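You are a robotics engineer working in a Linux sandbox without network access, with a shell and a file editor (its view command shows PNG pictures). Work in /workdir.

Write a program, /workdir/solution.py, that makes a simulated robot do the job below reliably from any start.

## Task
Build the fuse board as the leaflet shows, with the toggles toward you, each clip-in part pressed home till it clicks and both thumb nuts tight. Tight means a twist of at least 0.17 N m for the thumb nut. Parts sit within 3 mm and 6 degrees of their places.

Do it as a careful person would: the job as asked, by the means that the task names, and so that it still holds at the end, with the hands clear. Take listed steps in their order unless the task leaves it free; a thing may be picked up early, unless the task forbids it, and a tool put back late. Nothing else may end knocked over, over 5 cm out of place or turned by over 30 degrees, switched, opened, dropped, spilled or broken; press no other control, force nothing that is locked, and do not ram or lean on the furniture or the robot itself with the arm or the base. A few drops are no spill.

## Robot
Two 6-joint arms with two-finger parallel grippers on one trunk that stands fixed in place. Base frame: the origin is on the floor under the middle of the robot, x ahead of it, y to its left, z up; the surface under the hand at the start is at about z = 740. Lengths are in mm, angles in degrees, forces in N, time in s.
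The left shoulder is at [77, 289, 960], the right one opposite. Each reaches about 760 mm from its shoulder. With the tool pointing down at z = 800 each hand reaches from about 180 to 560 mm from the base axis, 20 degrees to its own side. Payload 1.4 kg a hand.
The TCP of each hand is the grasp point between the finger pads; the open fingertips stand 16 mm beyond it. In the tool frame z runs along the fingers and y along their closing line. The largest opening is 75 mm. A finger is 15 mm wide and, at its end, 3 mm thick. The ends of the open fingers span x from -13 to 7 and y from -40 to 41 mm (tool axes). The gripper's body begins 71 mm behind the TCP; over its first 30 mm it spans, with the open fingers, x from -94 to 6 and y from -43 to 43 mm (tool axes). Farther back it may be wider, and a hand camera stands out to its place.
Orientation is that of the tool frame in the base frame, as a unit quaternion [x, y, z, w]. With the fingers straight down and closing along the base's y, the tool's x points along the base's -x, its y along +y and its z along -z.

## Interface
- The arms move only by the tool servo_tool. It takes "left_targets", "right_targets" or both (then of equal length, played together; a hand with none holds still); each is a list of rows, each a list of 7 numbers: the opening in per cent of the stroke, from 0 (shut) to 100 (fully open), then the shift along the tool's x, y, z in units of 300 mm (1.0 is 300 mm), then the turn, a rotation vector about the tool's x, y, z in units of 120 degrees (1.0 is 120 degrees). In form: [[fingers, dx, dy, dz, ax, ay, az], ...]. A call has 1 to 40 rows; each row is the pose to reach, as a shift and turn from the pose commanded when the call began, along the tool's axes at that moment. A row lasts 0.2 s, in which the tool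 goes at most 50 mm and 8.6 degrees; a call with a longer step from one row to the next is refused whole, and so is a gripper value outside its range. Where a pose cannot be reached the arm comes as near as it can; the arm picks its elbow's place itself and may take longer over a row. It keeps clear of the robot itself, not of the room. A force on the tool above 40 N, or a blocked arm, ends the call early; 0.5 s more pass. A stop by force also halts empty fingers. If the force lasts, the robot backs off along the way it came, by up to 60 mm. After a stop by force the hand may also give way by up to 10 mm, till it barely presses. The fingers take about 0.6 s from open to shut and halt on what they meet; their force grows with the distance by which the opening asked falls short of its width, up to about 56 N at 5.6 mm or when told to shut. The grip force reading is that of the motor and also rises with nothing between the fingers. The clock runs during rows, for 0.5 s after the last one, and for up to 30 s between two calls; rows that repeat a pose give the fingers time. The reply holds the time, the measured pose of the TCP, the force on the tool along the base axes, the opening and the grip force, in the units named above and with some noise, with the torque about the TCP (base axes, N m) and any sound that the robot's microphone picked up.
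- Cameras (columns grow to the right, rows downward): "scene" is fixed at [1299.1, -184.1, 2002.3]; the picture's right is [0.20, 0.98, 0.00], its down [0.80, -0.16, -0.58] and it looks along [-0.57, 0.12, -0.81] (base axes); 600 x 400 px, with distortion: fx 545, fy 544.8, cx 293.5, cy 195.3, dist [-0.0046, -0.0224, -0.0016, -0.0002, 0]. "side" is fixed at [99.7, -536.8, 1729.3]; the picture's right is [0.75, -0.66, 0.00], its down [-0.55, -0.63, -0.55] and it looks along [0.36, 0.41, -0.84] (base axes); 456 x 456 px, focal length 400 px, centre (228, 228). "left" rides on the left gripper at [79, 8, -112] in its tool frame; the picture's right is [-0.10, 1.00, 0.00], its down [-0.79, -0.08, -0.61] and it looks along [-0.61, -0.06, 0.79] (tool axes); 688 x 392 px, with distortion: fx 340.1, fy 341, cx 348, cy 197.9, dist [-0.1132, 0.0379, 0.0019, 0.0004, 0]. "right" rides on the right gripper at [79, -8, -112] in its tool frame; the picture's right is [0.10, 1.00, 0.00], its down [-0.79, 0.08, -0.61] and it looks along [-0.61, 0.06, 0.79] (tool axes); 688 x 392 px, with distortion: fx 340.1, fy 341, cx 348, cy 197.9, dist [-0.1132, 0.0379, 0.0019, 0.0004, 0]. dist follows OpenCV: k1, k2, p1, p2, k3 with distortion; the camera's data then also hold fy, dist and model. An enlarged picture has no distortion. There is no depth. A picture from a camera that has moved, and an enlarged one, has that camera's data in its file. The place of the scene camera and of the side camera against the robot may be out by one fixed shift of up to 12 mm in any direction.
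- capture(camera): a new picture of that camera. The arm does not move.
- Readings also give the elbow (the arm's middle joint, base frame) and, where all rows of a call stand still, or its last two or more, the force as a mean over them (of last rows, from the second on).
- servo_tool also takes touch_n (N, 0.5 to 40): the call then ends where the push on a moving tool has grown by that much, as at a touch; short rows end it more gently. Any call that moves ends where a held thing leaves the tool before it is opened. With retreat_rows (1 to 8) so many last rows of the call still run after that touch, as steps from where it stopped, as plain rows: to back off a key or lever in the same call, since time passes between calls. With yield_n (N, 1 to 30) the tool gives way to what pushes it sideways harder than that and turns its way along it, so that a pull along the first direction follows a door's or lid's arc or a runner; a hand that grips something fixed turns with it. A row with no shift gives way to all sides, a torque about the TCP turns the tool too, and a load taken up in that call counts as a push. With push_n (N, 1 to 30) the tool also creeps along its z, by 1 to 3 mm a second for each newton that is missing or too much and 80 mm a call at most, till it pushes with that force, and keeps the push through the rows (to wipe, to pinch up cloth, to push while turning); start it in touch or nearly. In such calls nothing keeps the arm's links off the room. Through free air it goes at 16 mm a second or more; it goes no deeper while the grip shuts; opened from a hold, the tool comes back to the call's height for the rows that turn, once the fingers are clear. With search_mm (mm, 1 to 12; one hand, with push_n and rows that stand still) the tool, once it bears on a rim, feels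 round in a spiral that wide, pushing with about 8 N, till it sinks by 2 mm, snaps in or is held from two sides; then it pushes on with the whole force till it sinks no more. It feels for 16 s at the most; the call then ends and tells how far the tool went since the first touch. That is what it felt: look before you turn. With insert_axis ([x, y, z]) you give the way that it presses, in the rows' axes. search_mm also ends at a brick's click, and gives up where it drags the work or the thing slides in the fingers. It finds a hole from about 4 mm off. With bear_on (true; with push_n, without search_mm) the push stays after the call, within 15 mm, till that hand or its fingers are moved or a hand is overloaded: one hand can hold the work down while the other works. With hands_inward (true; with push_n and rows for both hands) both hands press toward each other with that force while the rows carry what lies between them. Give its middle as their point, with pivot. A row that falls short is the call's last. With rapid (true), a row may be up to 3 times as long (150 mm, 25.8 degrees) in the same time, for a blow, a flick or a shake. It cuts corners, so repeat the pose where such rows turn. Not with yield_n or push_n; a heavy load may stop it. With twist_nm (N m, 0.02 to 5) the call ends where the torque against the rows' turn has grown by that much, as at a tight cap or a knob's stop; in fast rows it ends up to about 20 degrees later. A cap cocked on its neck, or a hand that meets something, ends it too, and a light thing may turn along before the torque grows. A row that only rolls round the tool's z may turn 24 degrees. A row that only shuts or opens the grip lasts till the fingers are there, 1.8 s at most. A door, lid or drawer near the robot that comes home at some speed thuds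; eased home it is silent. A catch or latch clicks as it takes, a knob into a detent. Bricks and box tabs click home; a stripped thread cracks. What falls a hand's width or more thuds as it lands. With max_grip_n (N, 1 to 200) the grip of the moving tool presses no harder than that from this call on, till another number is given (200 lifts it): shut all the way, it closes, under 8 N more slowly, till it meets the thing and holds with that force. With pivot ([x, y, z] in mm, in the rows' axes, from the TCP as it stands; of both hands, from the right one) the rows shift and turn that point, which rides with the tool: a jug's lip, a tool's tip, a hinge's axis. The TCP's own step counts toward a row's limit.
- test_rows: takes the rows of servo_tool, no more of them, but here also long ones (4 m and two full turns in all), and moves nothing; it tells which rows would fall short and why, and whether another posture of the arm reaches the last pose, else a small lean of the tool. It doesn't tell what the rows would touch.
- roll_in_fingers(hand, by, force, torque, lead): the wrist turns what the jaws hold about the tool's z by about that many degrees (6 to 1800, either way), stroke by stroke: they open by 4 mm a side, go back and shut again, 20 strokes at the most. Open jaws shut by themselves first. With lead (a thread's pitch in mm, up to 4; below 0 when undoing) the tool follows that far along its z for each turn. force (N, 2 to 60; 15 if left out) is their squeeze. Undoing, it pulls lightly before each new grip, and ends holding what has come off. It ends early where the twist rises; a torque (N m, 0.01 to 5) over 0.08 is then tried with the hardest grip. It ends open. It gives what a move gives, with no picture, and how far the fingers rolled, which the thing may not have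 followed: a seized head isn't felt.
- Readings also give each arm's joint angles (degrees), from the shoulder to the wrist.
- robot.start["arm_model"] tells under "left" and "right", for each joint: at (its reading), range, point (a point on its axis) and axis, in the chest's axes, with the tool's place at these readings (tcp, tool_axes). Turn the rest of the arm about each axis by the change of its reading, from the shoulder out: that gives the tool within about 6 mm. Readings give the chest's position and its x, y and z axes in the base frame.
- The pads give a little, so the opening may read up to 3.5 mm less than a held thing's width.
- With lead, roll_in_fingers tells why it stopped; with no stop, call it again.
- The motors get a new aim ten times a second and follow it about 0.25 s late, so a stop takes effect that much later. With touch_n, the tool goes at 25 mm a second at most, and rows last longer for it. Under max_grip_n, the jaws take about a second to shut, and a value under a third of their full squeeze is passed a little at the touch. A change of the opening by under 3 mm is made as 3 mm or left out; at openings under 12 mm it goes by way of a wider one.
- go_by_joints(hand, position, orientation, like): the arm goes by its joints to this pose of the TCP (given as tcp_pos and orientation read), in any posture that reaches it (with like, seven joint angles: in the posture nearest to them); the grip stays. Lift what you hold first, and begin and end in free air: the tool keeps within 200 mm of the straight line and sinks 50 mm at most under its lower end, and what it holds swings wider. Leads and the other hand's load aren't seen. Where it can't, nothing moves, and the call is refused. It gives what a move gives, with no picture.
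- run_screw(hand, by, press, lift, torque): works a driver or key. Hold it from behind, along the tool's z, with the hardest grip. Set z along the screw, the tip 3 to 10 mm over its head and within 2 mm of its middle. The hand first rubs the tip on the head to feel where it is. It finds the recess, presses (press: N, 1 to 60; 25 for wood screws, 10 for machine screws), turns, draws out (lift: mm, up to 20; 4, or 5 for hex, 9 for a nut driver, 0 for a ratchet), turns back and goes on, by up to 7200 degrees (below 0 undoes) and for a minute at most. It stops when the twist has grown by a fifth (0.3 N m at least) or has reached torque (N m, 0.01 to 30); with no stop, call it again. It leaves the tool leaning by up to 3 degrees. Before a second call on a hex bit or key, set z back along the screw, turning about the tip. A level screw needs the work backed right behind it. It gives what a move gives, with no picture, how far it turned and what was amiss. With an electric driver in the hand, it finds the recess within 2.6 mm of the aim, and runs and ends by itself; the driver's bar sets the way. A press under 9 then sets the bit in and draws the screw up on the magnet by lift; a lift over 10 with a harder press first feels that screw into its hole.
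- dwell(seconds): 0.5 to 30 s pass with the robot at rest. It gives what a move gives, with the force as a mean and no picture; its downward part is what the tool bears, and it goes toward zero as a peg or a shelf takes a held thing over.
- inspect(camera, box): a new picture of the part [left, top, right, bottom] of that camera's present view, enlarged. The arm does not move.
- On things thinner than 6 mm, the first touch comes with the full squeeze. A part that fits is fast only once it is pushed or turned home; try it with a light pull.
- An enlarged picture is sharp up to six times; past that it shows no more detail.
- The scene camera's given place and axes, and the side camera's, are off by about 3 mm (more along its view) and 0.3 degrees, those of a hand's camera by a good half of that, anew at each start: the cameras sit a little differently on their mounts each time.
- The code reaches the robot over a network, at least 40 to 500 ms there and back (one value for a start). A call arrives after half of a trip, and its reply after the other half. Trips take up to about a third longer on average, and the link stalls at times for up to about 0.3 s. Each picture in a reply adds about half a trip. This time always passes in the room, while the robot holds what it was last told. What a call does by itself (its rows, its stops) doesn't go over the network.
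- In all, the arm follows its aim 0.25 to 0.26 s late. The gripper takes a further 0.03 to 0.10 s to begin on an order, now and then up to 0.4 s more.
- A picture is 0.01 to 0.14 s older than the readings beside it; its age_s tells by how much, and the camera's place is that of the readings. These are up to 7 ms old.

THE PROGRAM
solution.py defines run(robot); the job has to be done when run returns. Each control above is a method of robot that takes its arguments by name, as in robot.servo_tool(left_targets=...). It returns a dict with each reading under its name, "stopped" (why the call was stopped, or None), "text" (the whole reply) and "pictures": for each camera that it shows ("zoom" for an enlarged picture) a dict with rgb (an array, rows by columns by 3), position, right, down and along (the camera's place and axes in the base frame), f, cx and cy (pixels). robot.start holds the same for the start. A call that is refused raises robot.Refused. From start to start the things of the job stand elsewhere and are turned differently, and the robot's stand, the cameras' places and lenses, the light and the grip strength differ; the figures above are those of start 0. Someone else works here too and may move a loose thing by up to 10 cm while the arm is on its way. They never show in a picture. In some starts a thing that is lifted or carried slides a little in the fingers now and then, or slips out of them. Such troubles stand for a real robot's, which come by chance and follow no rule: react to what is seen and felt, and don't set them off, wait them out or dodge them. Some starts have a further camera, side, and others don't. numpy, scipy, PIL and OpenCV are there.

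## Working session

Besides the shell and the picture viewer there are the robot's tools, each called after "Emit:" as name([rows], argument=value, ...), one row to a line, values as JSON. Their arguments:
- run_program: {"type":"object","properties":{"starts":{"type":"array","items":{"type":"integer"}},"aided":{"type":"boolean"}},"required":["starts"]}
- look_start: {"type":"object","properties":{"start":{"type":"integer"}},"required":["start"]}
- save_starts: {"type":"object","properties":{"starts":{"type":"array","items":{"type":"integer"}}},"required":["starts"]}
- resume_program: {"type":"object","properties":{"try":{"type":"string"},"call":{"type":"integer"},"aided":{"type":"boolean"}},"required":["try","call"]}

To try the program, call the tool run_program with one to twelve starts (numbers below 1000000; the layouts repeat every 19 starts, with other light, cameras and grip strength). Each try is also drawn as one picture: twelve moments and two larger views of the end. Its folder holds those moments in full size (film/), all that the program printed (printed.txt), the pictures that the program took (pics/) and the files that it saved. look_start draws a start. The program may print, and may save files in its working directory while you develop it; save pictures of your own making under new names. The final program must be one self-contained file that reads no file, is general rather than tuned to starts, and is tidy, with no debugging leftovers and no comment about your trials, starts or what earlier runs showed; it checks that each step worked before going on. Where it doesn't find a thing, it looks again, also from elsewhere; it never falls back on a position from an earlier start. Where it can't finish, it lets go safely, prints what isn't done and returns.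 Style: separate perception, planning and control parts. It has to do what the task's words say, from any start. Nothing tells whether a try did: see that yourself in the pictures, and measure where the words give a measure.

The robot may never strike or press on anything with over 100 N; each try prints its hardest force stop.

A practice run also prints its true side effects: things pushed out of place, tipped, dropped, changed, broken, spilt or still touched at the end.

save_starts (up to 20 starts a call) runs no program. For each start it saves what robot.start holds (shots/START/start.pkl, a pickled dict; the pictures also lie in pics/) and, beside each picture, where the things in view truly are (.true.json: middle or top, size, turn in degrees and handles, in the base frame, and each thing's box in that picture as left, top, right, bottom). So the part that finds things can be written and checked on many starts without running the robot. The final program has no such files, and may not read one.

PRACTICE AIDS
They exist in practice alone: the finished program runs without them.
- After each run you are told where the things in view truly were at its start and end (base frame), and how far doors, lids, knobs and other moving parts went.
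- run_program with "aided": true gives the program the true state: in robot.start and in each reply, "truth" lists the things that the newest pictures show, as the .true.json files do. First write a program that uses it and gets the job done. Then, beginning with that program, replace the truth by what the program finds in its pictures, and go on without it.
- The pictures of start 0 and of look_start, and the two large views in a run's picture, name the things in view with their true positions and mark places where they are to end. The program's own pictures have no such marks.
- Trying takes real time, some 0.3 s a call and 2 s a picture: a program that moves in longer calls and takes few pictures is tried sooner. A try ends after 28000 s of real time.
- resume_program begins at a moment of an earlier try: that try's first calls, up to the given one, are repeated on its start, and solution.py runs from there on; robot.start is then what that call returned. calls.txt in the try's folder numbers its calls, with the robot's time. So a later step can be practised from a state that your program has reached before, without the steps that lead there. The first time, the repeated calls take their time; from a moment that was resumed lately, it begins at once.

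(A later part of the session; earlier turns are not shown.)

```bash
cd /workdir; cat src/70_control.py src/75_eyes.py; sed -n 1,400p src/20_models.py
```

```text
# ======================================================================================
# Control: one arm
# ======================================================================================

ROW_TIME = .2
AIM_LIMITS = JOINT_LIMITS + [.3, -.3] - np.outer(np.arange(6) == 2, (6, 0))
FAST, STEADY, SLOW = 200, 90, 25        # mm per second
MOST_LEAD = 122                         # a command farther than this from the tool makes the robot stop as blocked


class Friction:
    """How far each joint's aim must lead for it to move: a band whose middle and half width are learnt."""

    def __init__(self):
        self.band = np.array([[0, .3], [-.3, .31], [-.2, .39], [0, 1.2], [0, 1], [0, .78]])
        self.doubt = np.tile(np.eye(2) * .04, (6, 1, 1))
        self.widening = np.zeros(6)

    def bear(self, torques):
        """The shoulder's and the elbow's bands widen with their loads."""
        self.widening[1:3] = .125 * np.abs(torques[1:3])

    def lead(self, ways):
        return self.band[:, 0] + ways * (self.band[:, 1] + self.widening)

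    def drift(self, middle, width=0):
        self.doubt[:, 0, 0] += np.square(middle)
        self.doubt[:, 1, 1] += np.square(width)

    def learn(self, joint, way, lead, noise):
        row = np.array([1, way])
        gain = self.doubt[joint] @ row / (row @ self.doubt[joint] @ row + noise ** 2)
        self.band[joint] += gain * np.clip(lead - self.lead(way)[joint], -1.5, 1.5)
        self.doubt[joint] -= np.outer(gain, row @ self.doubt[joint])


class Arm:
    """An arm with soft, sticky joints. 'Joints' are true angles, 'motors' their readings, 'aim' their command."""

    def __init__(self, robot, name, calibration):
        self.robot, self.name, self.side, self.calibration = robot, name, SIDES[name], calibration
        self.friction = Friction()
        self.motors, self.slack, self.clicks = None, np.zeros(6), 0
        self.read(robot.start)
        self.aim, self.aim_known = self.motors.copy(), False
        self.opening, self.squeeze, self.push = STROKE, 200, np.zeros(6)
        self.home = solve_joints(self.side, pose(pointing_down(28 * self.side), (280, 420 * self.side, 985)))
        self.keep_out, self.failures = [], []                       # the other arm's room, and tool poses at which moves have failed
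        self.held, self.hold, self.held_width = None, None, 0       # a part, the tool's pose in its frame, and the opening
        self.mishaps = 0                                            # since the part was gripped

    def read(self, reply):
        motors = np.array(reply[f'{self.name}_joint angles'], float)[[0, 1, 3, 4, 5, 6]]
        frames = arm_frames(self.side, motors)
        slopes = np.radians(levers(self.side, frames, frames[6, :3, 3]))
        motors += slopes @ np.linalg.solve(slopes.T @ slopes + 9 * np.eye(3), reply[f'{self.name}_tcp_pos'] - frames[6, :3, 3])
        if self.motors is not None:
            self.slack = np.clip(self.slack + (motors - self.motors) / np.maximum(GEAR_PLAY, .1), -1, 1)
        self.motors, self.reply, self.width = motors, reply, reply[f'{self.name}_width']
        self.clicks += 'snap' in reply.get('text', '')

    @property
    def model(self):
        return self.calibration.models[self.side]

    @property
    def joints(self):
        return self.model.joints(self.motors, self.slack)

    @property
    def tool(self):
        return self.model.tool(self.joints)

    @property
    def camera(self):
        return self.tool @ self.model.mount

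    @property
    def torque(self):
        """How hard the tool is kept from turning clockwise about the vertical, in N m."""
        return self.reply[f'{self.name}_wrist_torque'][2]

    def body(self):
        return self.model.body(self.joints, self.width)

    def burden(self, joints):
        """The change of aim that bears the held part's weight."""
        if not self.held:
            return np.zeros(6)
        middle = apply(self.model.tool(joints) @ inverse(self.hold), self.held.kind.shape.middle)
        return self.lean(self.held.kind.weight * Z, middle, joints)

    def posture(self, tool):
        joints = self.model.solve(tool)
        if self.model.margins(joints).min() <= 0:
            raise Trouble(f'the {self.name} hand cannot reach a pose')
        return joints

    def sighted(self, view, fresh=True):
        """Give a picture of the hand's camera its true pose. A fresh picture's own readings are the newest."""
        if fresh:
            self.motors = solve_joints(self.side, view.frame @ inverse(CAMERA_MOUNTS[self.side]))
        view.frame = self.camera
        view.blockers[:1] = [(hand_in_view(round(self.width + (2 if self.held else 0))), self.tool)]

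    def anchor(self):
        """Take the strain out of the arm and make its command known again, by naming the pose where it stands."""
        tool, self.push = tool_pose(self.side, self.motors), np.zeros(6)
        try:
            self.read(self.robot.go_by_joints(hand=self.name, position=tool[:3, 3].tolist(),
                                              orientation=Rotation.from_matrix(tool[:3, :3]).as_quat().tolist(),
                                              like=np.insert(self.motors, 2, 0).tolist()))
        except self.robot.Refused:
            return
        self.aim, self.aim_known = solve_joints(self.side, tool), True

    def send(self, aims, openings=None, **options):
        """Play a list of aims as rows."""
        openings = np.broadcast_to(self.opening if openings is None else openings, len(aims))
        rows, last = [], self.aim
        for aim, opening in zip(np.clip(aims, *AIM_LIMITS.T), openings):
            step = untwist(inverse(tool_pose(self.side, last)) @ tool_pose(self.side, aim))
            count = int(max(norm(step[:3]) / 46, norm(step[3:]) / 8)) + 1
            rows += [(between, opening) for between in np.linspace(last, aim, count + 1)[1:]]
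            last = aim
        while rows:
            tools = inverse(tool_pose(self.side, self.aim)) @ tool_pose(self.side, [aim for aim, _ in rows[:40]])
            steps = untwist(tools)
            count = np.argmax(np.r_[norm(steps[:, 3:]) > 115, True] | np.r_[norm(steps[:, :3]) > 290, True])
            batch, rows = rows[:count], rows[count:]
            targets = np.c_[[opening / STROKE * 100 for _, opening in batch], steps[:count, :3] / 300, steps[:count, 3:] / 120]
            try:
                self.read(self.robot.servo_tool(**{f'{self.name}_targets': targets.tolist()}, **options))
            except self.robot.Refused as refusal:
                self.aim_known = False
                raise Trouble(str(refusal)) from None
            self.aim, self.opening = batch[-1]
            if self.reply['stopped'] or 'out of reach' in self.reply['text']:
                self.aim, self.aim_known, self.push = self.motors.copy(), False, np.zeros(6)
                if self.held and 'left the tool' in self.reply['text']:
                    raise self.loss()
                raise Trouble(self.reply['stopped'] or f'the {self.name} arm fell short')

    def loss(self):
        """Give up the held part as lost."""
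        part, self.held = self.held, None
        part.frame = self.tool @ inverse(self.hold)
        return Lost(part, 'has slipped from the fingers')

    def aims_along(self, path, speed):
        """Aims that carry the joints through some postures, and the way that each joint goes last."""
        path = np.vstack([self.joints, *path])
        self.friction.bear(weight_torques(self.side, path[-1]))
        dense = np.vstack([path[:1]] + [np.linspace(a, b, int(np.abs(b - a).max() / 3) + 2)[1:] for a, b in zip(path, path[1:])])
        tools = tool_pose(self.side, dense)
        steps = untwist(inverse(tools[:-1]) @ tools[1:])
        lengths = np.r_[0, np.cumsum(np.max([norm(steps[:, :3]), 5.5 * norm(steps[:, 3:]), 5 * np.abs(np.diff(dense, axis=0)).max(1)], 0))]
        count = int(lengths[-1] / speed / ROW_TIME) + 1
        pace = np.r_[.6, np.ones(count), (.6, .3, .12) if speed > SLOW else ()]
        marks = np.cumsum(pace) / pace.sum() * lengths[-1]
        goals = np.transpose([np.interp(marks, lengths, column) for column in dense.T])
        aims, ways, farthest, run = [], np.zeros(6), path[0].copy(), np.zeros(6)
        resting = np.clip(self.aim - self.push - self.motors - self.burden(path[0]), self.friction.lead(-.7), self.friction.lead(.7))
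        for goal in goals:
            moves = ((goal - farthest) * ways > 0) | (np.abs(goal - farthest) > .1)
            turned = np.where(moves, np.sign(goal - farthest), ways)
            run = np.where(turned == ways, run, 0) + np.abs(goal - farthest) * moves
            ways, farthest = turned, np.where(moves, goal, farthest)
            lead = self.friction.lead(ways) + self.burden(goal) - self.model.excess(goal, ways)
            still = self.motors + self.burden(goal) + resting
            if not aims:
                aims.append(np.where(ways != 0, path[0] + lead, still))
            aims.append(np.where(ways != 0, farthest + lead, still))
        return aims + aims[-1:], ways * (run > .5)

    def follow(self, path, speed=FAST, opening=None, free=True, push=None, **options):
        """Go through some postures, with a push if given; in free air, learn from where the joints come to rest."""
        before, push = self.motors, np.zeros(6) if push is None else push
        aims, ways = self.aims_along(path, speed)
        pushes, self.push = np.linspace(self.push, push, len(aims) - 1), push
        self.send(aims + pushes[np.r_[:len(pushes), -1]], opening, **options)
        travel = min(np.abs(self.motors - before).max(), 40)
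        self.friction.drift(.04 + .004 * travel, .02 + .002 * travel)
        self.slack = np.where(ways != 0, ways, self.slack)
        leads = self.aim - self.motors - self.burden(self.joints)
        for joint in np.nonzero(ways * free)[0]:
            self.friction.learn(joint, ways[joint], leads[joint], .06 if speed <= SLOW else .15)

    def line(self, tool, start=None):
        """Postures along the straight way to a tool pose."""
        start = self.tool if start is None else start
        step = untwist(inverse(start) @ tool)
        count = int(max(norm(step[:3]) / 20, norm(step[3:]) / 8)) + 1
        return [self.posture(start @ twist(step * share)) for share in np.arange(1, count + 1) / count]

    def move(self, tool, speed=STEADY, **options):
        self.follow(self.line(tool), speed, **options)

    def settle(self, tool, run_up, tolerance=.6, tries=4, point=(0, 0, 0)):
        """Come to rest at a pose exactly. Joints at rest jump when they start, so each try takes a run-up."""
        goal = self.posture(tool)
        back = np.nan_to_num(self.model.solve(shift(run_up) @ tool) - goal)
        back = np.where(back < 0, -1, 1) * np.maximum(np.abs(back), .8)
        for _ in range(tries):
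            miss = untwist(shift(-np.array(point)) @ inverse(tool) @ self.tool @ shift(point))
            if norm(miss[:3]) < tolerance and norm(miss[3:]) < tolerance:
                break
            self.follow([goal + back], STEADY, free=False)
            self.follow([goal], SLOW)

    def grip(self, opening, squeeze=None):
        """Move the fingers alone."""
        options = {} if squeeze in (None, self.squeeze) else {'max_grip_n': squeeze}
        self.squeeze = squeeze or self.squeeze
        self.send([self.aim] * 4, opening, **options)

    def lean(self, force, point, joints=None):
        """The change of aim that makes the tool push with a force at a point."""
        frames = self.model.frames(self.joints if joints is None else joints)
        return np.degrees(levers(self.side, frames, point) @ force / JOINT_STIFFNESS)

    def press(self, point, aside):
        """Press down at a point ever harder till something clicks, and ease off again."""
        start, clicks = self.motors, self.clicks
        try:
            for force in (8, 13, 17, 21, 25, 29, 33):
                push = self.lean(aside - force * Z, point)
                aim = start + push + self.friction.lead(np.clip(push, -1, 1))
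                if self.clicks > clicks or norm((tool_pose(self.side, aim) - tool_pose(self.side, start))[:3, 3]) > MOST_LEAD:
                    break
                self.send(np.linspace(self.aim, aim, 4)[[1, 2, 3, 3]])
            for force in (22, 26, 30):
                if self.clicks == clicks and force > self.reply[f'{self.name}_ft_force'][2] - 2:
                    self.send([self.aim] * 12, push_n=force)
        except Lost:
            raise
        except Trouble:
            pass
        self.anchor()


# ======================================================================================
# Control: the cameras
# ======================================================================================

TABLE_SPOTS = np.array([(x, y, TABLE) for x in np.linspace(240, 700, 20) for y in np.linspace(-480, 480, 41)])


class Cameras:
    """Takes pictures and gives each its true pose, its colour balance and what of the robot hides its sight."""

    def __init__(self, robot, arms):
        self.robot, self.arms = robot, {arm.name: arm for arm in arms}
        self.wide = {name: View(picture) for name, picture in robot.start['pictures'].items()}
        self.fixed = [name for name in self.wide if name not in self.arms]
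        self.corrections = {name: np.eye(4) for name in self.fixed}
        self.balances = {name: wood_balance(view.colours(TABLE_SPOTS)) for name, view in self.wide.items()}

    def take(self, name, points=None, closest=4):
        """A picture, enlarged round some points if they are given."""
        wide, arm = self.wide[name], self.arms.get(name)
        if arm:
            wide.frame = arm.camera
        box = None if points is None else wide.box_round(points, closest)
        if box is None or box[2] - box[0] > .85 * wide.size[0]:
            view = View(self.robot.capture(camera=name)['pictures'][name])
        else:
            view = View(self.robot.inspect(camera=name, box=box)['pictures']['zoom'])
        view.camera, view.balance = name, self.balances[name]
        if arm:
            arm.sighted(view)
        else:
            view.frame = self.corrections[name] @ view.frame
        view.blockers += [thing for other in self.arms.values() if other is not arm for thing in other.body()]
        return view

    def rebalance(self, views, known):
        """Set each camera's colour balance by the table top in its pictures."""
        for name in {view.camera for view in views}:
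            own = [view for view in views if view.camera == name]
            colours = np.vstack([view.colours(TABLE_SPOTS[Swatch(view, known).at(TABLE_SPOTS) != UNSEEN]) for view in own])
            self.balances[name][:] = wood_balance(colours)
        View.gradients.cache_clear()


# ======================================================================================
# Models: the robot's arms and hands
< truncated lines 290-319 >
... joints and of the tool, for one posture or an array of them."""
    angles = (np.asarray(joints) - [0, 0, 0, 0, 90, 0]) * joint_signs(side)
    frames = [pose(rot_z(angles[..., 0]), (60, 300 * side, 960))]
    for index in range(1, 6):
        frames.append(frames[-1] @ pose(turn_about(JOINT_AXES[index], angles[..., index]), LINKS[index - 1]))
    return np.stack(frames + [frames[-1] @ shift(LINKS[5])], -3)


def tool_pose(side, joints):
    return arm_frames(side, joints)[..., 6, :, :]


def solve_joints(side, tools):
    """The elbow-up postures for tool poses; not a number where they are too far away."""
    turn = tools[..., :3, :3]
    wrist = tools[..., :3, 3] - turn @ np.add(LINKS[4], LINKS[5]) - [60, 300 * side, 960]
    azimuth = np.degrees(np.arctan2(wrist[..., 1], wrist[..., 0]))
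    local = rot_z(-azimuth) @ turn
    swing = np.degrees(np.arcsin(np.clip(-local[..., 1, 2], -1, 1)))
    pitch = np.arctan2(local[..., 0, 2], local[..., 2, 2]) % (2 * np.pi)
    roll = np.degrees(np.arctan2(local[..., 1, 0], local[..., 1, 1]))
    out = norm(wrist[..., :2]) - LINKS[0][0] - LINKS[3][2] * np.sin(pitch)
    up = wrist[..., 2] - LINKS[3][2] * np.cos(pitch)
    upper, lower = norm(LINKS[1]), norm(LINKS[2])
    cosine = (out ** 2 + up ** 2 - upper ** 2 - lower ** 2) / (2 * upper * lower)
    bend = np.arccos(np.where(np.abs(cosine) <= 1, cosine, np.nan))
    shoulder = np.degrees(np.arctan2(out, up) - np.arctan2(lower * np.sin(bend), upper + lower * np.cos(bend)))
    elbow = np.degrees(bend + np.arctan2(-LINKS[2][0], LINKS[2][2]))
    return np.stack([-side * azimuth, shoulder, elbow, np.degrees(pitch) - shoulder - elbow,
                     90 - side * swing, -side * roll], -1)


def joint_axes(side, frames):
    return np.stack([frames[..., index, :3, axis] for index, axis in enumerate(JOINT_AXES)], -2) * joint_signs(side)[:, None]


def levers(side, frames, point):
    """The shift of a point that rides with the tool, per radian of each joint."""
    return np.cross(joint_axes(side, frames), point[..., None, :] - frames[..., :6, :3, 3])


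def weight_torques(side, joints):
    """Roughly how hard the arm's own weight pulls on each joint, in N m."""
    frames = arm_frames(side, joints)
    return sum(-.00981 * mass * levers(side, frames, (frames[..., link, :3, :] @ (*middle, 1)))[..., 2] * (np.arange(6) <= link)
               for link, middle, mass in LINK_MASSES)


def pointing_down(yaw=0, lean=0, swing=0):
    """A tool orientation whose camera looks toward the yaw, with the fingers leaning that way and sideways."""
    return rot_z(yaw) @ rot_y(180 - np.asarray(lean)) @ rot_x(swing)


def finger_solids(side, opening, grow=0):
    rings = [[(x, side * (opening / 2 + y), z + grow) for x, y in (
        (back - grow, -grow), (6 + grow, -grow), (6 + grow, thickness + grow), (back - grow, thickness + grow))]
        for z, back, thickness in FINGER_SECTIONS]
    return [Solid(DARK, first, second) for first, second in zip(rings, rings[1:])]


PALM = [box(DARK, (-94, 8), 46, (-92, -62)), disc(DARK, -44, 0, 31, (-190, -92), 8),
        box(DARK, (-20, 76), 20, (-128, -116))]
CAMERA_BODY = box(DARK, (70, 98), 21, (-133, -104))


@functools.cache
def hand_shape(opening):
    return Shape(finger_solids(1, opening) + finger_solids(-1, opening) + PALM + [CAMERA_BODY])


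@functools.cache
def hand_in_view(opening):
    """What of its own hand a camera sees, slightly enlarged."""
    return Shape(finger_solids(1, opening, 1) + finger_solids(-1, opening, 1) + [box(DARK, (-94, 14), 62, (-92, -58))])


def hand_skin():
    """Points on the shut hand, the side to which each opens, and the extra room that each needs."""
    finger = np.vstack([s.skin(spacing) for s, spacing in zip(finger_solids(1, 0), (4.5, 8, 14, 22, 28))])
    body = Shape(PALM + [CAMERA_BODY]).skin(28)
    points = np.vstack([finger, finger * [1, -1, 1], body])
    sides = np.repeat([1, -1, 0], [len(finger), len(finger), len(body)])
    return points, sides, np.clip(-points[:, 2] * .08, 0, 7)


HAND_POINTS, HAND_SIDES, HAND_ROOM = hand_skin()


def hand_points(tools, openings):
    local = HAND_POINTS + np.multiply.outer(np.multiply.outer(openings, HAND_SIDES / 2), Y)
    return apply(tools, local)


LINK_SHAPES = [(index, Shape([solid])) for index, solid in (
    (0, box(DARK, (-50, 70), 50, (-70, 55))), (1, box(DARK, 40, 42, (50, 300))),
    (2, box(DARK, (-95, 30), 40, (-30, 100))), (2, box(DARK, (-95, -25), 38, (100, 275))),
    (3, box(DARK, 38, 45, (-35, 45))), (3, box(DARK, (-100, 38), 34, (42, 106))))]
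LINK_POINTS = [(index, shape.skin(40)) for index, shape in LINK_SHAPES[1:]]
TRUNK = Shape([box(DARK, (-200, 172), 455, (700, 890)), box(DARK, (-100, 60), 50, (890, 1700))])


# ======================================================================================
# Models: the board and its parts. The board's x runs to the robot's right and its y away
# from the robot; a part's origin is the middle of its underside as it sits on the board.
# ======================================================================================

STUDS = ((-112, -64), (112, 64))
GROMMET_HOLES = ((-60, 68), (0, 68), (60, 68))
SOCKETS = {BLUE: (-46, -72), GREEN: (50, -72)}
PLATE, RAIL_SEAT, HOOD_TOP, STUD_TOP = 17, 18.55, 67, 76.5
THREAD_LENGTH, THREAD_PITCH, TIGHT = 6, 1, .17          # mm, mm and N m


def board_shape():
    solids = [box(WOOD, 152, 108, (0, 12)), box(WHITE, 135, 94.8, (12, PLATE)), box(STEEL, 108.3, 17.5, (22.25, 24.55))]
    solids += walls(WHITE, 0, 0, 131, 91, 2, (PLATE, 22.7))
    solids += [box(WHITE, (s * 101.3, s * 108.8), 16, (PLATE, 30.5)) for s in (-1, 1)]
    solids += [disc(STEEL, s * 143.1, t * 99.1, 4.5, (12, 12.6), 12) for s in (-1, 1) for t in (-1, 1)]
    for paint, place in SOCKETS.items():
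        solids += walls(paint, *place, 43.55, 10.5, 2.8, (PLATE, 20.75))
    for place in STUDS:
        solids += [disc(WHITE, *place, 8.1, (PLATE, 62.3)), disc(WHITE, *place, 8.1, (62.3, 63.7), top_radius=6.8),
                   disc(STEEL, *place, 2.9, (62.3, STUD_TOP), 12)]
    for place in GROMMET_HOLES:
        solids += collar(WHITE, *place, [(10.7, PLATE), (14.9, PLATE), (14.9, 22.75), (11.9, 22.75), (10.7, 20.8)])
        solids += [disc(DARK, *place, 11, (PLATE, PLATE + .1))]
    return Shape(solids)


BOARD = board_shape()
BOARD_HULL = Shape([box(WOOD, 152, 108, (0, 12)), box(WHITE, 135, 95, (12, 21)), box(STEEL, 108, 17.5, (20, 24.5)),
                    box(WHITE, 75, (53, 83), (20, 22.8)), *walls(WHITE, 0, 0, 131, 91, 2, (20, 22.7))]
                   + [box(WHITE, (s * 101.3, s * 108.8), 16, (20, 30.5)) for s in (-1, 1)]
                   + [disc(WHITE, *place, 8.7, (20, STUD_TOP), 8) for place in STUDS])


def rail_feet(paint, half_width, half_length, taper):
    def outline(side, half, inner, z):
        return [(-half, side * inner, z), (half, side * inner, z), (half, side * half_length, z), (-half, side * half_length, z)]

    levels = ((half_width - taper, 20.2, 0), (half_width - .6 * taper, 17.8, 2.4), (half_width, 17.8, 6))
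    return [Solid(paint, outline(side, *low), outline(side, *high)) for side in (-1, 1) for low, high in zip(levels, levels[1:])]


@dataclass(frozen=True)
class Faces:
    """Two parallel faces to grip: their centre, the way across, their distance and their half sizes."""
    centre: tuple
    across: np.ndarray
    width: float
    along: np.ndarray
    half: tuple


@dataclass(eq=False)
class Kind:
    """A sort of part: its telling paint, how it looks, what room it takes, where it can be held,
    how it can lie, its weight in N, the turns that leave it the same, and how hard it may be squeezed."""
    name: str
    key: int
    shape: Shape
    hull: Shape
    faces: list
    rests: list
    weight: float
    twins: tuple = (0,)
    squeeze: float = 200

    def __post_init__(self):
        self.twins = pose(rot_z(self.twins))
        self.skin = self.hull.skin(max(6, self.hull.radius / 8))
        self.key_points = np.vstack([solid.skin(max(2, self.hull.radius / 20)) for solid in self.shape.solids if solid.paint == self.key])
        self.round, self.large = len(self.twins) > 2, self.hull.radius > 80
        self.rests = [self.resting(turn) for turn in self.rests]
        self.ups = self.stable_ups()

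    def stable_ups(self):
        """For each way in which the part can lie on a level top, the direction in its frame that then points up."""
        facets = np.unique(ConvexHull(self.shape.corners).equations.round(4), axis=0)
        ups, heights = -facets[:, :3], -facets[:, :3] @ (self.skin.mean(0) + self.shape.middle) / 2 - facets[:, 3]
        stable = np.all(heights[:, None] * (ups @ ups.T) < heights + .05, 1) & (ups[:, 2] > (-.1 if self.large else -2))
        found = []
        for up in ups[stable][np.argsort(heights[stable])]:
            if all(angle_between(other @ self.twins[:, :3, :3], up).min() > 15 for other in found):
                found.append(up)
        return np.array(found)

    def resting(self, turn):
        """The pose with this turn whose lowest point is at zero, with its middle over the origin."""
        middle = turn @ self.shape.middle
        return pose(turn, (-middle[0], -middle[1], -(self.shape.corners @ turn[2]).min()))

    def settled(self, frame):
        """The pose nearest to a given one in which the part lies on the table."""
        ups = (self.ups @ self.twins[:, :3, :3]).reshape(-1, 3) @ frame[:3, :3].T
        up = ups[ups[:, 2].argmax()]
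        return shift(*apply(frame, self.shape.middle)[:2], TABLE) @ self.resting(upending(up) @ frame[:3, :3])


UPRIGHT = np.eye(3)
ON_FLANK = [rot_y(90), rot_y(-90)]
ALL_ROUND = range(0, 360, 15)


def module(name, paint, poles):
    half = 8.9 * poles
    body = [box(WHITE, half, 42, (6, 43.7)), box(WHITE, half, 22.5, (43.7, 65.5))]
    solids = body + rail_feet(WHITE, half, 42, 1.5) + [
        box(paint, half - 1, (-20.5, -.8), (65.5, 65.7)),
        prism(paint, [(-17, 65.5), (-6.2, 65.5), (-14, 72.8), (-17.9, 71.3)], 0, 3 - half, half - 3)]
    for side, x in itertools.product((-1, 1), (0,) if poles == 1 else (-9, 9)):
        solids += [disc(DARK, x, side * 33, 3.6, (43.7, 43.8), 14), disc(STEEL, x, side * 33, 2.7, (43.7, 43.9), 14),
                   box(DARK, (x - 4, x + 4), (side * 42, side * 42.1), (17.6, 27.9))]
    hull = [box(WHITE, half, (s * 17.8, s * 42), (0, 6)) for s in (-1, 1)] + body
    hull += [box(paint, half - 3, (-18, -6), (65.5, 73))]
    faces = [Faces((0, 0, 54.6), Y, 45, X, (half, 10.9)), Faces((0, 0, 48), X, 2 * half, Y, (22.5, 17.5)),
             Faces((0, 0, 25), X, 2 * half, Y, (42, 18.5))]
    faces += [Faces((0, s * 32, 21.85), Z, 43.7, X, (half - 1, 9.5)) for s in (-1, 1)]
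    return Kind(name, paint, Shape(solids), Shape(hull), faces, [UPRIGHT, *ON_FLANK], poles)


def end_stop():
    body = box(SLATE, 4.9, 24, (6, 36))
    hull = [body] + [box(SLATE, 4.9, (s * 17.8, s * 24), (0, 6)) for s in (-1, 1)]
    faces = [Faces((0, 0, 19), Y, 48, Z, (17, 4.9)), Faces((0, 0, 21), X, 9.8, Y, (24, 15)), Faces((0, 0, 21), Z, 30, Y, (16, 4.9))]
    return Kind('end stop', SLATE, Shape([body] + rail_feet(SLATE, 4.9, 24, .3)), Shape(hull), faces, [UPRIGHT, ON_FLANK[0]], .15, (0, 180))


def terminal_bar(name, paint):
    hull = [box(paint, 40, 7, (0, 16)), box(BRASS, 34.7, 4.45, (16, 23.3))]
    holes = [box(DARK, (k * 9.4 - 1.9, k * 9.4 + 1.9), 4.55, (17.5, 21.4)) for k in range(-3, 4)]
    screws = [disc(STEEL, k * 9.4, 0, 2.5, (23.3, 24), 8) for k in range(-3, 4)]
    faces = [Faces((0, 0, 8), Y, 14, X, (40, 8)), Faces((0, 0, 11.8), Z, 23.6, X, (34.7, 5))]
    return Kind(name, paint, Shape(hull + holes + screws), Shape(hull), faces, [UPRIGHT, rot_x(90)], .5, (0, 180))


def round_faces(radius, low, high):
    return [Faces((0, 0, (low + high) / 2), Y, 2 * radius, X, (3, (high - low) / 2))]


def grommet():
    solids = [disc(DARK, 0, 0, r, z) for r, z in ((10, (0, 6)), (14, (6, 15.8)), (10.2, (15.8, 19)), (7, (19, 22)), (4, (22, 25)))]
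    hull = [disc(DARK, 0, 0, r, z, 12) for r, z in ((10, (0, 6)), (14, (6, 16)), (9, (16, 25)))]
    return Kind('grommet', DARK, Shape(solids), Shape(hull), round_faces(14, 6, 16), [UPRIGHT, ON_FLANK[0]], .1, ALL_ROUND)


def thumb_nut():
    def steps(facets):
        return [disc(BRASS, 0, 0, 7.8, (0, 4), facets), disc(BRASS, 0, 0, 12.1, (4, 16), facets)]

    bore = [disc(DARK, 0, 0, 4, (-.1, 1), 12), disc(DARK, 0, 0, 3.25, (15, 16.1), 12)]
    return Kind('thumb nut', BRASS, Shape(steps(20) + bore), Shape(steps(12)), round_faces(12, 4, 16), [UPRIGHT, ON_FLANK[0]], .3, ALL_ROUND, 25)


def hood():
    top = (47.5, 50)
    handles = [box(GREY, 49.5, (s * 56.7, s * 69.4), (50, 64)) for s in (-1, 1)]
    solids = walls(WHITE, 0, 0, 135, 95, 2.5, (0, 50)) + handles + [disc(DARK, *place, 3.8, (50, 50.1), 14) for place in STUDS]
    solids += [plate for s in (-1, 1) for plate in (box(WHITE, 135, (s * 23, s * 95), top), box(WHITE, (s * 90.5, s * 135), 95, top))]
    faces = [Faces((0, s * 63.05, 57), Y, 12.7, X, (49.5, 7)) for s in (-1, 1)]
    return Kind('hood', GREY, Shape(solids), Shape([box(WHITE, 135, 95, (0, 50))] + handles), faces, [UPRIGHT], 3, (0, 180))


def clear_cover():
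    shape = Shape([box(CLEAR, 92.5, 25.7, (0, 28.5))])
    return Kind('clear cover', CLEAR, shape, shape, [Faces((0, 0, 14), Y, 51.4, X, (92, 14))], [UPRIGHT], .5, (0, 180), 20)


def leaflet():
    """The leaflet on its stand; the origin is the middle of its lower edge."""
    shape = Shape([box(WHITE, 210, (0, 4), (0, 299)).moved(pose(rot_x(-25))), box(WHITE, 210, (0, 180), (0, 3))])
    hull = Shape([prism(WHITE, [(-6, 0), (122, 278), (135, 278), (186, 0)], 0, -216, 216)])
    return Kind('leaflet', WHITE, shape, hull, [], [UPRIGHT], 0)


LEAFLET = leaflet()
BLUE_BAR, GREEN_BAR = terminal_bar('blue terminal bar', BLUE), terminal_bar('green terminal bar', GREEN)
RED_SWITCH, BLUE_SWITCH = module('red main switch', RED, 2), module('blue safety switch', BLUE, 2)
GREEN_BREAKER, ORANGE_BREAKER, BLACK_BREAKER, PURPLE_BREAKER, YELLOW_BREAKER = (
    module(f'{name} breaker', paint, 1) for name, paint in
    (('green', GREEN), ('orange', ORANGE), ('black', DARK), ('purple', PURPLE), ('yellow', YELLOW)))
END_STOP, GROMMET, NUT, HOOD, COVER = end_stop(), grommet(), thumb_nut(), hood(), clear_cover()

# The leaflet's steps in their order: each part and its seat on the board.
RAIL_ROW = ((END_STOP, -95), (RED_SWITCH, -72), (BLUE_SWITCH, -36), (GREEN_BREAKER, -9), (ORANGE_BREAKER, 9),
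            (BLACK_BREAKER, 27), (BLACK_BREAKER, 45), (PURPLE_BREAKER, 63), (YELLOW_BREAKER, 81), (END_STOP, 95))
ASSEMBLY = ([(BLUE_BAR, shift(*SOCKETS[BLUE], PLATE)), (GREEN_BAR, shift(*SOCKETS[GREEN], PLATE))]
            + [(GROMMET, shift(*place, PLATE)) for place in GROMMET_HOLES]
            + [(kind, shift(x, 0, RAIL_SEAT)) for kind, x in RAIL_ROW]
            + [(HOOD, shift(0, 0, PLATE))] + [(NUT, shift(*place, HOOD_TOP)) for place in STUDS]
            + [(COVER, shift(0, 0, HOOD_TOP))])
```

```bash
cd /workdir; sed -n 95,255p src/50_survey.py; cat dev/fall.py dev/exp17.py
```

```text
        """The middle and the size of the largest patch of a paint."""
        patches = [hits[Shape([solid]).gaps(hits[:, :3], 9) < 8, :3] for solid in shape.solids if solid.paint == paint]
        patch = max(patches, key=len)
        return paint, np.median(patch, 0), max(4, np.sqrt(patch[:, :2].std(0).prod()))

    def shares(self, swatches, frames):
        """For some poses on the table, how much of each paint agrees with the pictures and how much is seen."""
        points = apply(frames, self.points)
        agreed, seen = np.zeros((2, *points.shape[:2]))
        for swatch in swatches:
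            near = np.nonzero(swatch.view.covers(swatch.view.project(frames[:, :3, 3])) | (self.kind.shape.radius > 80))[0]
            codes = swatch.at(points[near])
            x, y, z = unit(apply(inverse(frames[near]), swatch.view.frame[None, :3, 3])[:, 0]).T
            steep, round_about = np.degrees(np.arccos(z)) // 15, np.round(heading((x, y)) / 22.5) % 16
            weights = self.weights[np.minimum(steep, 4).astype(int), round_about.astype(int)] * (codes != UNSEEN)
            agreed[near] += weights * agreements()[self.paints, codes]
            seen[near] += weights
        return agreed @ self.groups, seen @ self.groups

    def scores(self, swatches, places):
        """How well each place (x, y and yaw) suits the pictures, from zero to one."""
        agreed, seen = self.shares(swatches, table_poses(places.reshape(-1, 3)))
        logs = np.log((agreed + 4 * self.unseen_shares) / (seen + 4))
        return np.exp(np.average(logs, 1, self.emphasis)).reshape(places.shape[:-1])

    def seeds(self, swatches, area, known):
        """Places, at all yaws, that put a patch of paint where the pictures show most of it."""
        yaws = np.arange(0, 360, 15) if len(self.kind.twins) < 3 else np.zeros(1)
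        places = []
        for paint, middle, size in self.marks:
            grid = table_grid(area, size / 1.5, middle[2])
            codes = np.array([swatch.at(grid) for swatch in swatches])
            share = agreements()[paint, codes].sum(0) / ((codes != UNSEEN).sum(0) + .5 + len(swatches) / 20)
            share = cv2.GaussianBlur(share, (0, 0), 1.2)
            peaks = share == cv2.dilate(share, np.ones((5, 5)))
            peaks[peaks] = gaps(grid[peaks] * [1, 1, 0] + (TABLE + 8) * Z, known, 1) > 0
            spots = grid[peaks][np.argsort(-share[peaks])[:12], :2]
            places.append(np.dstack([spots[:, None] - (rot_z(yaws) @ middle)[:, :2], np.tile(yaws, (len(spots), 1))]))
        return np.vstack(places)

    def refine(self, swatches, places, area):
        """The best few of some places after a random descent from each, and their scores."""
        random = np.random.default_rng(0)
        spread = np.array([3 + self.kind.shape.radius / 8] * 2 + [10])
        for shrink in .75 ** np.arange(7):
            trials = places[:, None] + random.normal(size=(len(places), 24, 3)) * spread * shrink * (np.arange(24) > 0)[:, None]
            trials[..., :2] = np.clip(trials[..., :2], *area.T)
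            scores = self.scores(swatches, trials)
            kept = np.argsort(-scores.max(1))[:max(6, len(places) - 3)]
            places, scores = trials[kept, scores[kept].argmax(1)], scores[kept].max(1)
        return places, scores

    def search(self, swatches, area, known):
        """The best poses for the part in an area, with their scores. The best are also tried the other way round."""
        area = area + np.array([1, -1]) * min(self.kind.shape.radius / 2, 45)
        places = self.seeds(swatches, area, known)
        scores = self.scores(swatches, places)
        best = np.argsort(-scores.max(1))[:6, None]
        places, scores = self.refine(swatches, places[best, np.argsort(-scores, 1)[best[:, 0], :3]].reshape(-1, 3), area)
        if not self.kind.round:
            turned = [places[:3] + np.c_[2 * (rot_z(places[:3, 2]) @ middle)[:, :2], [180] * 3] for _, middle, _ in self.marks]
            places, scores = self.refine(swatches, np.vstack([places, *turned]), area)
        return list(zip(scores, table_poses(places) @ self.rest))


def table_grid(area, spacing, height):
    return np.stack(np.meshgrid(*(np.arange(*limits, spacing) for limits in area), TABLE + height, indexing='ij'), -1)[:, :, 0]


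def table_poses(places):
    return pose(rot_z(places[:, 2]), np.c_[places[:, :2], np.full(len(places), TABLE)])


@functools.cache
def templates_of(kind):
    return [Template(kind, rest) for rest in kind.rests[:1 if kind.round else None]]


def distance_between(kind, first, second):
    """How far a part's corners go from one pose to another, or to one that looks the same."""
    return norm(apply(first @ kind.twins, kind.hull.corners) - apply(second, kind.hull.corners)).max(1).min()


def flat_spread(doubt, turn):
    return doubt, doubt, .1, .1, .1, turn


def key_share(view, kind, frame, others):
    """How much of a part's telling paint shows where it should; a half where none of it can be seen."""
    pixels = view.project(apply(frame, kind.key_points))
    _, paint, _, owner = view.trace([(kind.shape, frame), *others, *view.blockers], pixels)
    pixels = np.unique(np.round(pixels[(paint == kind.key) & (owner == 0) & view.covers(pixels)] / 2).astype(int) * 2, axis=0)
    return (agreements()[kind.key, colour_codes(view.lookup(view.raw, pixels) * view.balance)].sum() + 4) / (len(pixels) + 8)


def find_leaflet(views, board):
    """The leaflet stands behind the board and faces the robot."""
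    fits = [fit_pose(views, LEAFLET.shape, board @ shift(x, y, 0), flat_spread(22, 5), count=50)
            for x in range(-150, 151, 50) for y in (180, 225, 270)]
    return max(fits, key=lambda fit: fit.score).frame


class Survey:
    """Pictures of the table, in which parts are looked for one after the other."""

    def __init__(self, views, known):
        self.known = list(known)
        self.swatches = [Swatch(view, known) for view in views]

    def best_views(self, shape, frame, count):
        points = apply(frame, shape.corners[::len(shape.corners) // 16 + 1])
        sizes = [np.mean(swatch.at(points) != UNSEEN) ** 3 * swatch.view.f / norm(swatch.view.frame[:3, 3] - frame[:3, 3])
                 for swatch in self.swatches]
        return [self.swatches[index].view for index in np.argsort(sizes)[::-1][:count] if sizes[index] > .2 * max(sizes)]

    def find(self, kind, area):
        """The score and pose of the best match for a kind of part in an area."""
        matches = []
        for score, frame in sorted((match for template in templates_of(kind) for match in template.search(self.swatches, area, self.known)),
                                   key=lambda match: -match[0]):
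            if all(distance_between(kind, frame, other) > 9 for _, other, _ in matches) and self.has_room(kind, frame):
                if not matches or (score > .7 * matches[0][0] and len(matches) < 4):
                    doubt = flat_spread(3 + kind.shape.radius / 15, 6)
                    fit = fit_pose(self.best_views(kind.shape, frame, 4), kind.shape, frame, doubt, self.known, count=100)
                    matches.append((score, frame, fit))
        scored = [(score * np.sqrt(fit.score), fit.frame) for score, _, fit in matches if self.has_room(kind, fit.frame)]
        return max(scored, key=lambda match: match[0], default=(0, None))

    def has_room(self, kind, frame):
        room = gaps(apply(frame, np.vstack([kind.hull.middle, kind.skin])), self.known, 1)
        return room[0] > 0 and room.min() > -5

    def accept(self, kind, frame):
        self.known.append((kind.hull, frame))
        for swatch in self.swatches:
            swatch.hide([(kind.hull, frame)])

    def strange_spots(self, area):
        """Places that nothing known covers and that do not look like the table, the strangest first."""
        grid = table_grid(area + [15, -10], 4, 5)
        codes = np.array([swatch.at(grid) for swatch in self.swatches])
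        wood = cv2.GaussianBlur((agreements()[WOOD, codes].sum(0) + .4) / ((codes != UNSEEN).sum(0) + .5), (0, 0), 2)
        lows = (wood == cv2.erode(wood, np.ones((21, 21)))) & (wood < .6)
        return list(grid[lows][np.argsort(wood[lows])])

    def find_all(self, kinds, area):
        """Find one part for each entry of a list of kinds, the large ones first."""
        found = []
        for _, alike in itertools.groupby(sorted(kinds, key=lambda kind: -kind.shape.radius), lambda kind: kind.shape.radius):
            alike, matches = list(alike), {}
            while alike:
                for kind in set(alike) - set(matches):
                    matches[kind] = self.find(kind, area)
                kind = max(matches, key=lambda kind: matches[kind][0])
                score, frame = matches.pop(kind)
                alike.remove(kind)
                if score > LEAST_MATCH:
                    found.append((kind, frame, score))
                    self.accept(kind, frame)
                    matches = {kind: match for kind, match in matches.items() if match[0] > .55 and self.has_room(kind, match[1])}
        return found
exec(open('/workdir/dev/off.py').read())
import time
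files=sorted(glob.glob('/workdir/runs/056_*/drop*.pkl'),key=lambda f:(f.split('/')[-2],int(f.split('drop')[-1][:-4])))
def case(i,nv=3):
    d=pickle.load(open(files[i],'rb'));views=[undump(v) for v in d['views']];kind=KN[d['kind']]
    known=[(BOARD,d['board']),(LEAFLET.shape,d['leaflet'])]+[(KN[n].shape,f) for n,f in d['parts']]
    return d,kind,views[:nv]+views[5:],known
if __name__=='__main__' and len(sys.argv)>1:
  os.makedirs('/tmp/fall',exist_ok=True)
  for i in eval(sys.argv[1]):
    if i>=len(files): break
    d,kind,views,known=case(i);t=time.time();full=d['board'][:2,3:]+[[-300,400],[-600,600]]
    area=np.clip(apply(d['dropped'],kind.shape.middle)[:2,None]+[-330,330],*full.T[...,None])
    H=Hunt(kind,views,known,area);t1=time.time();res=[];old=H.check
    def chk(f,l): r=old(f,l);res.append((r[0],l,r[1]));return r
    H.check=chk;score,F=H.find();res.sort(key=lambda r:-r[0]);tr=d['truth']
    if F is None: print(i,kind.name,'NOTHING');continue
    mid=apply(F,kind.shape.middle);other=next((r[0] for r in res if distance_between(kind,r[2],F)>8),0)
    print(i,kind.name[:14],'B' if d['on'] else 'T','%.2f/%.2f'%(score,other),'FL'[res[0][1]],'z%.0f tilt%.0f'%(mid[2],np.degrees(np.arccos(F[2,2]))),
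          ('ERR %s tilt %s'%((mid-tr['centre']).round().astype(int).tolist(),tr.get('tilt'))) if tr else '','d%.0f'%norm((mid-apply(d['dropped'],kind.shape.middle))[:2]),'%.0f+%.0fs'%(t1-t,time.time()-t1),flush=True)
    ims=[]
    for v in views[:4]:
        im=bgr(v)
        for p in Outline(v,kind.shape,F,known).pixels: cv2.circle(im,tuple(np.round(p*16).astype(int)),8,(0,0,255),-1,cv2.LINE_AA,4)
        c=v.project(mid);r=max(25,1.5*kind.shape.radius*v.f/norm(v.frame[:3,3]-mid));M=np.array([[75/r,0,75-c[0]*75/r],[0,75/r,75-c[1]*75/r]]);ims.append(cv2.warpAffine(im,M,(150,150)))
    im=np.hstack(ims[:3]);cv2.putText(im,'%d %.2f'%(i,score),(2,14),0,.55,(0,255,255),2);cv2.imwrite('/tmp/fall/%d.png'%i,im);pickle.dump((score,F,res),open('/tmp/fall/%d.pkl'%i,'wb'))
def run(robot):
    robot=Counting(robot);scene=Scene(robot);scene.calibrate();scene.take_stock();job=Job(scene);H=job.hands
    rnd=np.random.default_rng(int(abs(scene.arms[0].motors.sum())*1000));junk=[];old=Scene.obstacles
    Scene.obstacles=lambda s,*w: old(s,*w)+junk
    order=[(rnd.integers(2),1),(2+rnd.integers(3),1),(rnd.choice([5,14]),1),(rnd.choice([6,7]),1),(rnd.choice([11,12,13]),1),(16,1),(2,0),(17,0),(5,0),(9,0),(0,0),(1,0),(18,0)]
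    for n,(i,on) in enumerate(order):
        kind,seat=ASSEMBLY[i];goal=scene.board@seat
        try:
            opts=[(o.grips.costs.min(),p,o) for p in scene.loose(kind) for o in job.planner.takings(p,scene.obstacles(p))]
            if not opts or min(o[0] for o in opts)>8: continue
            _,part,o=min(opts,key=lambda o:o[0]);b=o.grips.costs.argmin();arm=o.arm
            H.take(part,Move(0,'x',arm,o.grips[b],o.frames[b],goal))
            if on: goals=[shift(*rnd.uniform(-12,12,2),0)@goal@t for t in kind.twins]
            else: goals=[pose(rot_z(rnd.uniform(0,360))@part.frame[:3,:3],s[:3,3]) for s in free_stations(kind,scene.area,scene.obstacles(part))[::3]]
            if on: goals+=[pose(rot_z(a)@part.frame[:3,:3],goal[:3,3]) for a in range(0,360,20)]
            h=rnd.uniform(45,85) if on else rnd.uniform(60,140)
            load=apply(inverse(arm.hold),kind.skin)
            for g in goals:
                tilt=pose(rotation(rnd.normal(size=3)*(8 if on else 20)));q=arm.model.solve(shift(h*Z)@g@tilt@arm.hold)
                if posture_costs(arm,q)<3 and clearances(arm,q[None],[arm.width+20],scene.obstacles(part),20,load)[0]>10: break
            else: q=arm.joints
            scene.travel(arm,q);part.frame=arm.tool@inverse(arm.hold);arm.held=None;arm.grip(min(75,arm.width+20));arm.anchor()
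            scene.parts.remove(part);spot=np.r_[part.middle[:2],TABLE+25];views=[]
            junk.append((Shape([box(DARK,60,60,(0,95))]),shift(*spot[:2],TABLE)))
            eye=scene.arms[int(spot[1]<0)];truth=[]
            for k in range(5):
                scene.travel(eye,plan_viewpoint(eye,spot,270,scene.obstacles(),[v.frame[:3,3] for v in views]));views.append(scene.cameras.take(eye.name));truth+=STATE['last']
            views+=[scene.cameras.take(nm,cube_round(spot,170),6) for nm in scene.cameras.fixed];truth+=STATE['last'];junk.pop()
            c=[t for t in truth if kind.name.split()[-1] in t['name'] and kind.name.split()[0] in t['name'] and all(norm(t['centre']-p.middle)>9 for p in scene.parts if p.kind is kind)]
            t=min(c,key=lambda t:norm(t['centre']-part.middle)) if c else None
            pickle.dump(dict(kind=kind.name,on=on,dropped=part.frame,views=[dump(v) for v in views],board=scene.board,leaflet=scene.leaflet,parts=[(p.kind.name,p.frame) for p in scene.parts],truth=t,cal=(scene.calibration.first_board,scene.calibration.values)),open('drop%d.pkl'%n,'wb'))
            dbg('DROP',n,kind.name,on,part.middle.round(),t and (t['centre'],t.get('tilt'),t.get('yaw')))
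            r=kind.shape.radius*.8+3;junk.append((Shape([box(DARK,r,r,(-20,r))]),shift(*(t['centre'] if t else spot))))
        except Trouble as e:
            dbg('SKIP',n,kind.name,e)
            for a in scene.arms:
                a.anchor()
                if a.held: scene.parts.remove(a.held);a.held=None;a.grip(60)
```

```bash
cd /workdir; cp -r src /tmp/src_ctx12a; cat dev/det.py; grep -n "MATCH" src/50_survey.py | head -3; sed -n '/^def trace/,/^$/p;/^def upending/,/^$/p;/^def cube_round/,/^$/p' src/*.py; sed -n '/^def fit_pose/,$p' src/30_vision.py
```

```text
exec(open('/workdir/dev/tools.py').read())
CORE=np.array([(x,y,TABLE) for x in np.linspace(240,700,20) for y in np.linspace(-480,480,41)])
def rebalance(V,B):
    known=[(BOARD_HULL,B),(TRUNK,np.eye(4))]
    for name in {v.name for v in V}:
        bal=wood_balance(np.vstack([v.lookup(v.raw,v.project(CORE[Swatch(v,known).at(CORE)!=UNSEEN])).reshape(-1,3) for v in V if v.name==name]))
        for v in V:
            if v.name==name: v.balance=bal
ORDER=[HOOD,RED_SWITCH,BLUE_SWITCH,PURPLE_BREAKER,ORANGE_BREAKER,GREEN_BREAKER,YELLOW_BREAKER,GREEN_BAR,BLUE_BAR,BLACK_BREAKER,GROMMET,NUT,END_STOP,COVER]
if __name__=='__main__':
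  for s in map(int,sys.argv[1:]):
    V,B=survey_data(s);t=time.time()
    if os.environ.get('NOSIDE'): V=[v for v in V if v.name!='side']
    rebalance(V,B);S=Survey(V,[(BOARD_HULL,B),(TRUNK,np.eye(4))])
    LF=find_leaflet(S.best_views(LEAFLET.shape,B@shift(0,225,0),5),B);S.accept(LEAFLET,LF);area=B[:2,3:]+[[-300,400],[-600,600]]
    print(s,(LF[:2,3]-B[:2,3]).round(),round(heading(LF[:3,0])),'%.0fs'%(time.time()-t),end=' ');found=[(LEAFLET,LF)]
    R=S.find_all([k for k,_ in ASSEMBLY],area);found+=[r[:2] for r in R]
    for k in ORDER:
        tr=true_of(s,k);txt=[]
        for kk,T,sc in R:
            if kk is not k: continue
            m=apply(T,k.shape.middle);e=min([norm(m-t['centre']) for t in tr]) if tr else -1
            txt.append('%d'%(sc*100)+('(%d%s)'%(e,'!!!'*int(e>8)) if e>5 else ''))
        txt+=['NONE']*(COUNT[k]-len(txt))
        if os.environ.get('FP'): txt.append('f%d'%(S.find(k,area)[0]*100))
        print(k.name[:2]+k.name.split()[-1][:2],'/'.join(txt),end=' ')
    import resource;print('strange',[tuple(p[:2].round().astype(int).tolist()) for p in S.strange_spots(area)][:4],'rss',resource.getrusage(0).ru_maxrss//1024,end=' ')
    print('%.0fs'%(time.time()-t),flush=True);pickle.dump([(k.name,T) for k,T in found],open(f'dev/data/found{s}.pkl','wb'))
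    v=View(pickle.load(open(f'shots/{s%19}/start.pkl','rb'))['pictures']['scene']);v.frame=V[0].frame;v.balance=V[0].balance;im=bgr(v)
    for k,T in found: wire(im,v,k.hull if k is not LEAFLET else k.shape,T,(0,0,255) if k in(COVER,NUT,LEAFLET) else (0,255,0))
    cv2.imwrite(f'/tmp/lab{s}.png',im)
9:LEAST_MATCH, SURE_MATCH = .3, .42
251:                if score > LEAST_MATCH:
def upending(vector):
    """The least turn that makes a vector point up."""
    return rotation(unit(np.cross(vector, Z) + 1e-8 * X) * angle_between(vector, Z))

def cube_round(point, radius):
    return point + radius * np.vstack([np.eye(3), -np.eye(3)])

def trace(things, eye, rays):
    """Distance, paint, normal and index of the nearest of some placed shapes along unit rays from an eye."""
    best = [np.full(len(rays), np.inf), np.zeros(len(rays), int), np.zeros((len(rays), 3)), np.full(len(rays), -1)]
    for index, (shape, frame) in enumerate(things):
        start, local = apply(inverse(frame), eye), rays @ frame[:3, :3]
        offset = shape.middle - start
        near = np.nonzero(offset @ offset - (local @ offset) ** 2 < shape.radius ** 2)[0]
        for chunk in np.array_split(near, len(near) // 8000 + 1) if len(near) else ():
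            distance, paint, normal = shape.trace(start, local[chunk])
            nearer = distance < best[0][chunk]
            for store, values in zip(best, (distance, paint, normal, np.full(len(chunk), index))):
                store[chunk[nearer]] = values[nearer]
    return best

def fit_pose(views, shape, frame, spread, others=(), pivot=None, count=400, backdrop=WOOD):
    """Lay a shape on some pictures. The spread is the doubt about each shift and turn in the pivot's axes."""
    pivot = shift(apply(frame, shape.middle)) if pivot is None else pivot
    spread, step = np.array(spread, float), np.zeros(6)

    def traced():
        placed = pivot @ twist(step) @ inverse(pivot) @ frame
        outlines = [Outline(view, shape, placed, others, count, backdrop) for view in views]
        return outlines, np.vstack([np.zeros((0, 6))] + [outline.motion(placed, pivot @ shift(step[:3])) for outline in outlines])

    for doubt in (spread, .3 * spread, .1 * spread):
        outlines, motion = traced()
        pixels = np.sqrt(np.mean((motion * doubt) ** 2) * 6) if len(motion) > 12 else 0
        if pixels < 2.5:
            break
        step += search_step(outlines, motion, doubt, int(np.clip(pixels / 4.5 + 1, 2, 8)))
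    for blur, reach in ((2, 4), (1, 5), (1, 3)):
        if len(motion) <= 12:
            return Fit(frame, 0, np.zeros((6, 6)), 0)
        offsets, strengths = map(np.vstack, zip(*(outline.candidates(reach, blur) for outline in outlines)))
        trust = np.concatenate([outline.weights for outline in outlines])
        change = np.zeros(6)
        for width in np.geomspace(reach * blur / 2.5, blur * .8, 8):
            misses = offsets - (motion @ change)[:, None]
            votes = strengths * np.exp(-.5 * (misses / width) ** 2)
            support = votes.sum(1)
            weights = trust * support / (support + .15) * .3 / width ** 2
            information = (motion.T * weights) @ motion
            pull = motion.T @ (weights * (votes * misses).sum(1) / (support + 1e-9)) - (step + change) / spread ** 2
            change += np.linalg.solve(information + np.diag(spread ** -2), pull)
        step += change
        score, points = np.average(support, weights=trust), len(motion)
        if reach > 3:
            outlines, motion = traced()
    return Fit(pivot @ twist(step) @ inverse(pivot) @ frame, score, information, points)


def doubt_matrix(spread, stretch):
    """The covariance of a twist with a spread along each axis and a further one along some shift."""
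    stretch = np.r_[stretch, 0, 0, 0]
    return np.diag(np.square(spread)) + np.outer(stretch, stretch)


def weigh_fits(shape, frame, pivot, doubt, sightings, depth_spread):
    """The likeliest pose from an expected one and some views' fits, which tell little along their lines of sight."""
    information, pull = np.linalg.inv(doubt), np.zeros(6)
    for view, fit in sightings:
        sight = unit(apply(frame, shape.middle) - view.frame[:3, 3]) @ pivot[:3, :3]
        noise = doubt_matrix(np.repeat((.3, .7), 3) * (1 if view.camera in SIDES else 2), depth_spread * sight)
        weight = np.linalg.inv(noise + 4 * np.linalg.inv(fit.information + 1e-4 * np.eye(6)))
        information, pull = information + weight, pull + weight @ untwist(inverse(pivot) @ fit.frame @ inverse(frame) @ pivot)
    return pivot @ twist(np.linalg.solve(information, pull)) @ inverse(pivot) @ frame
```

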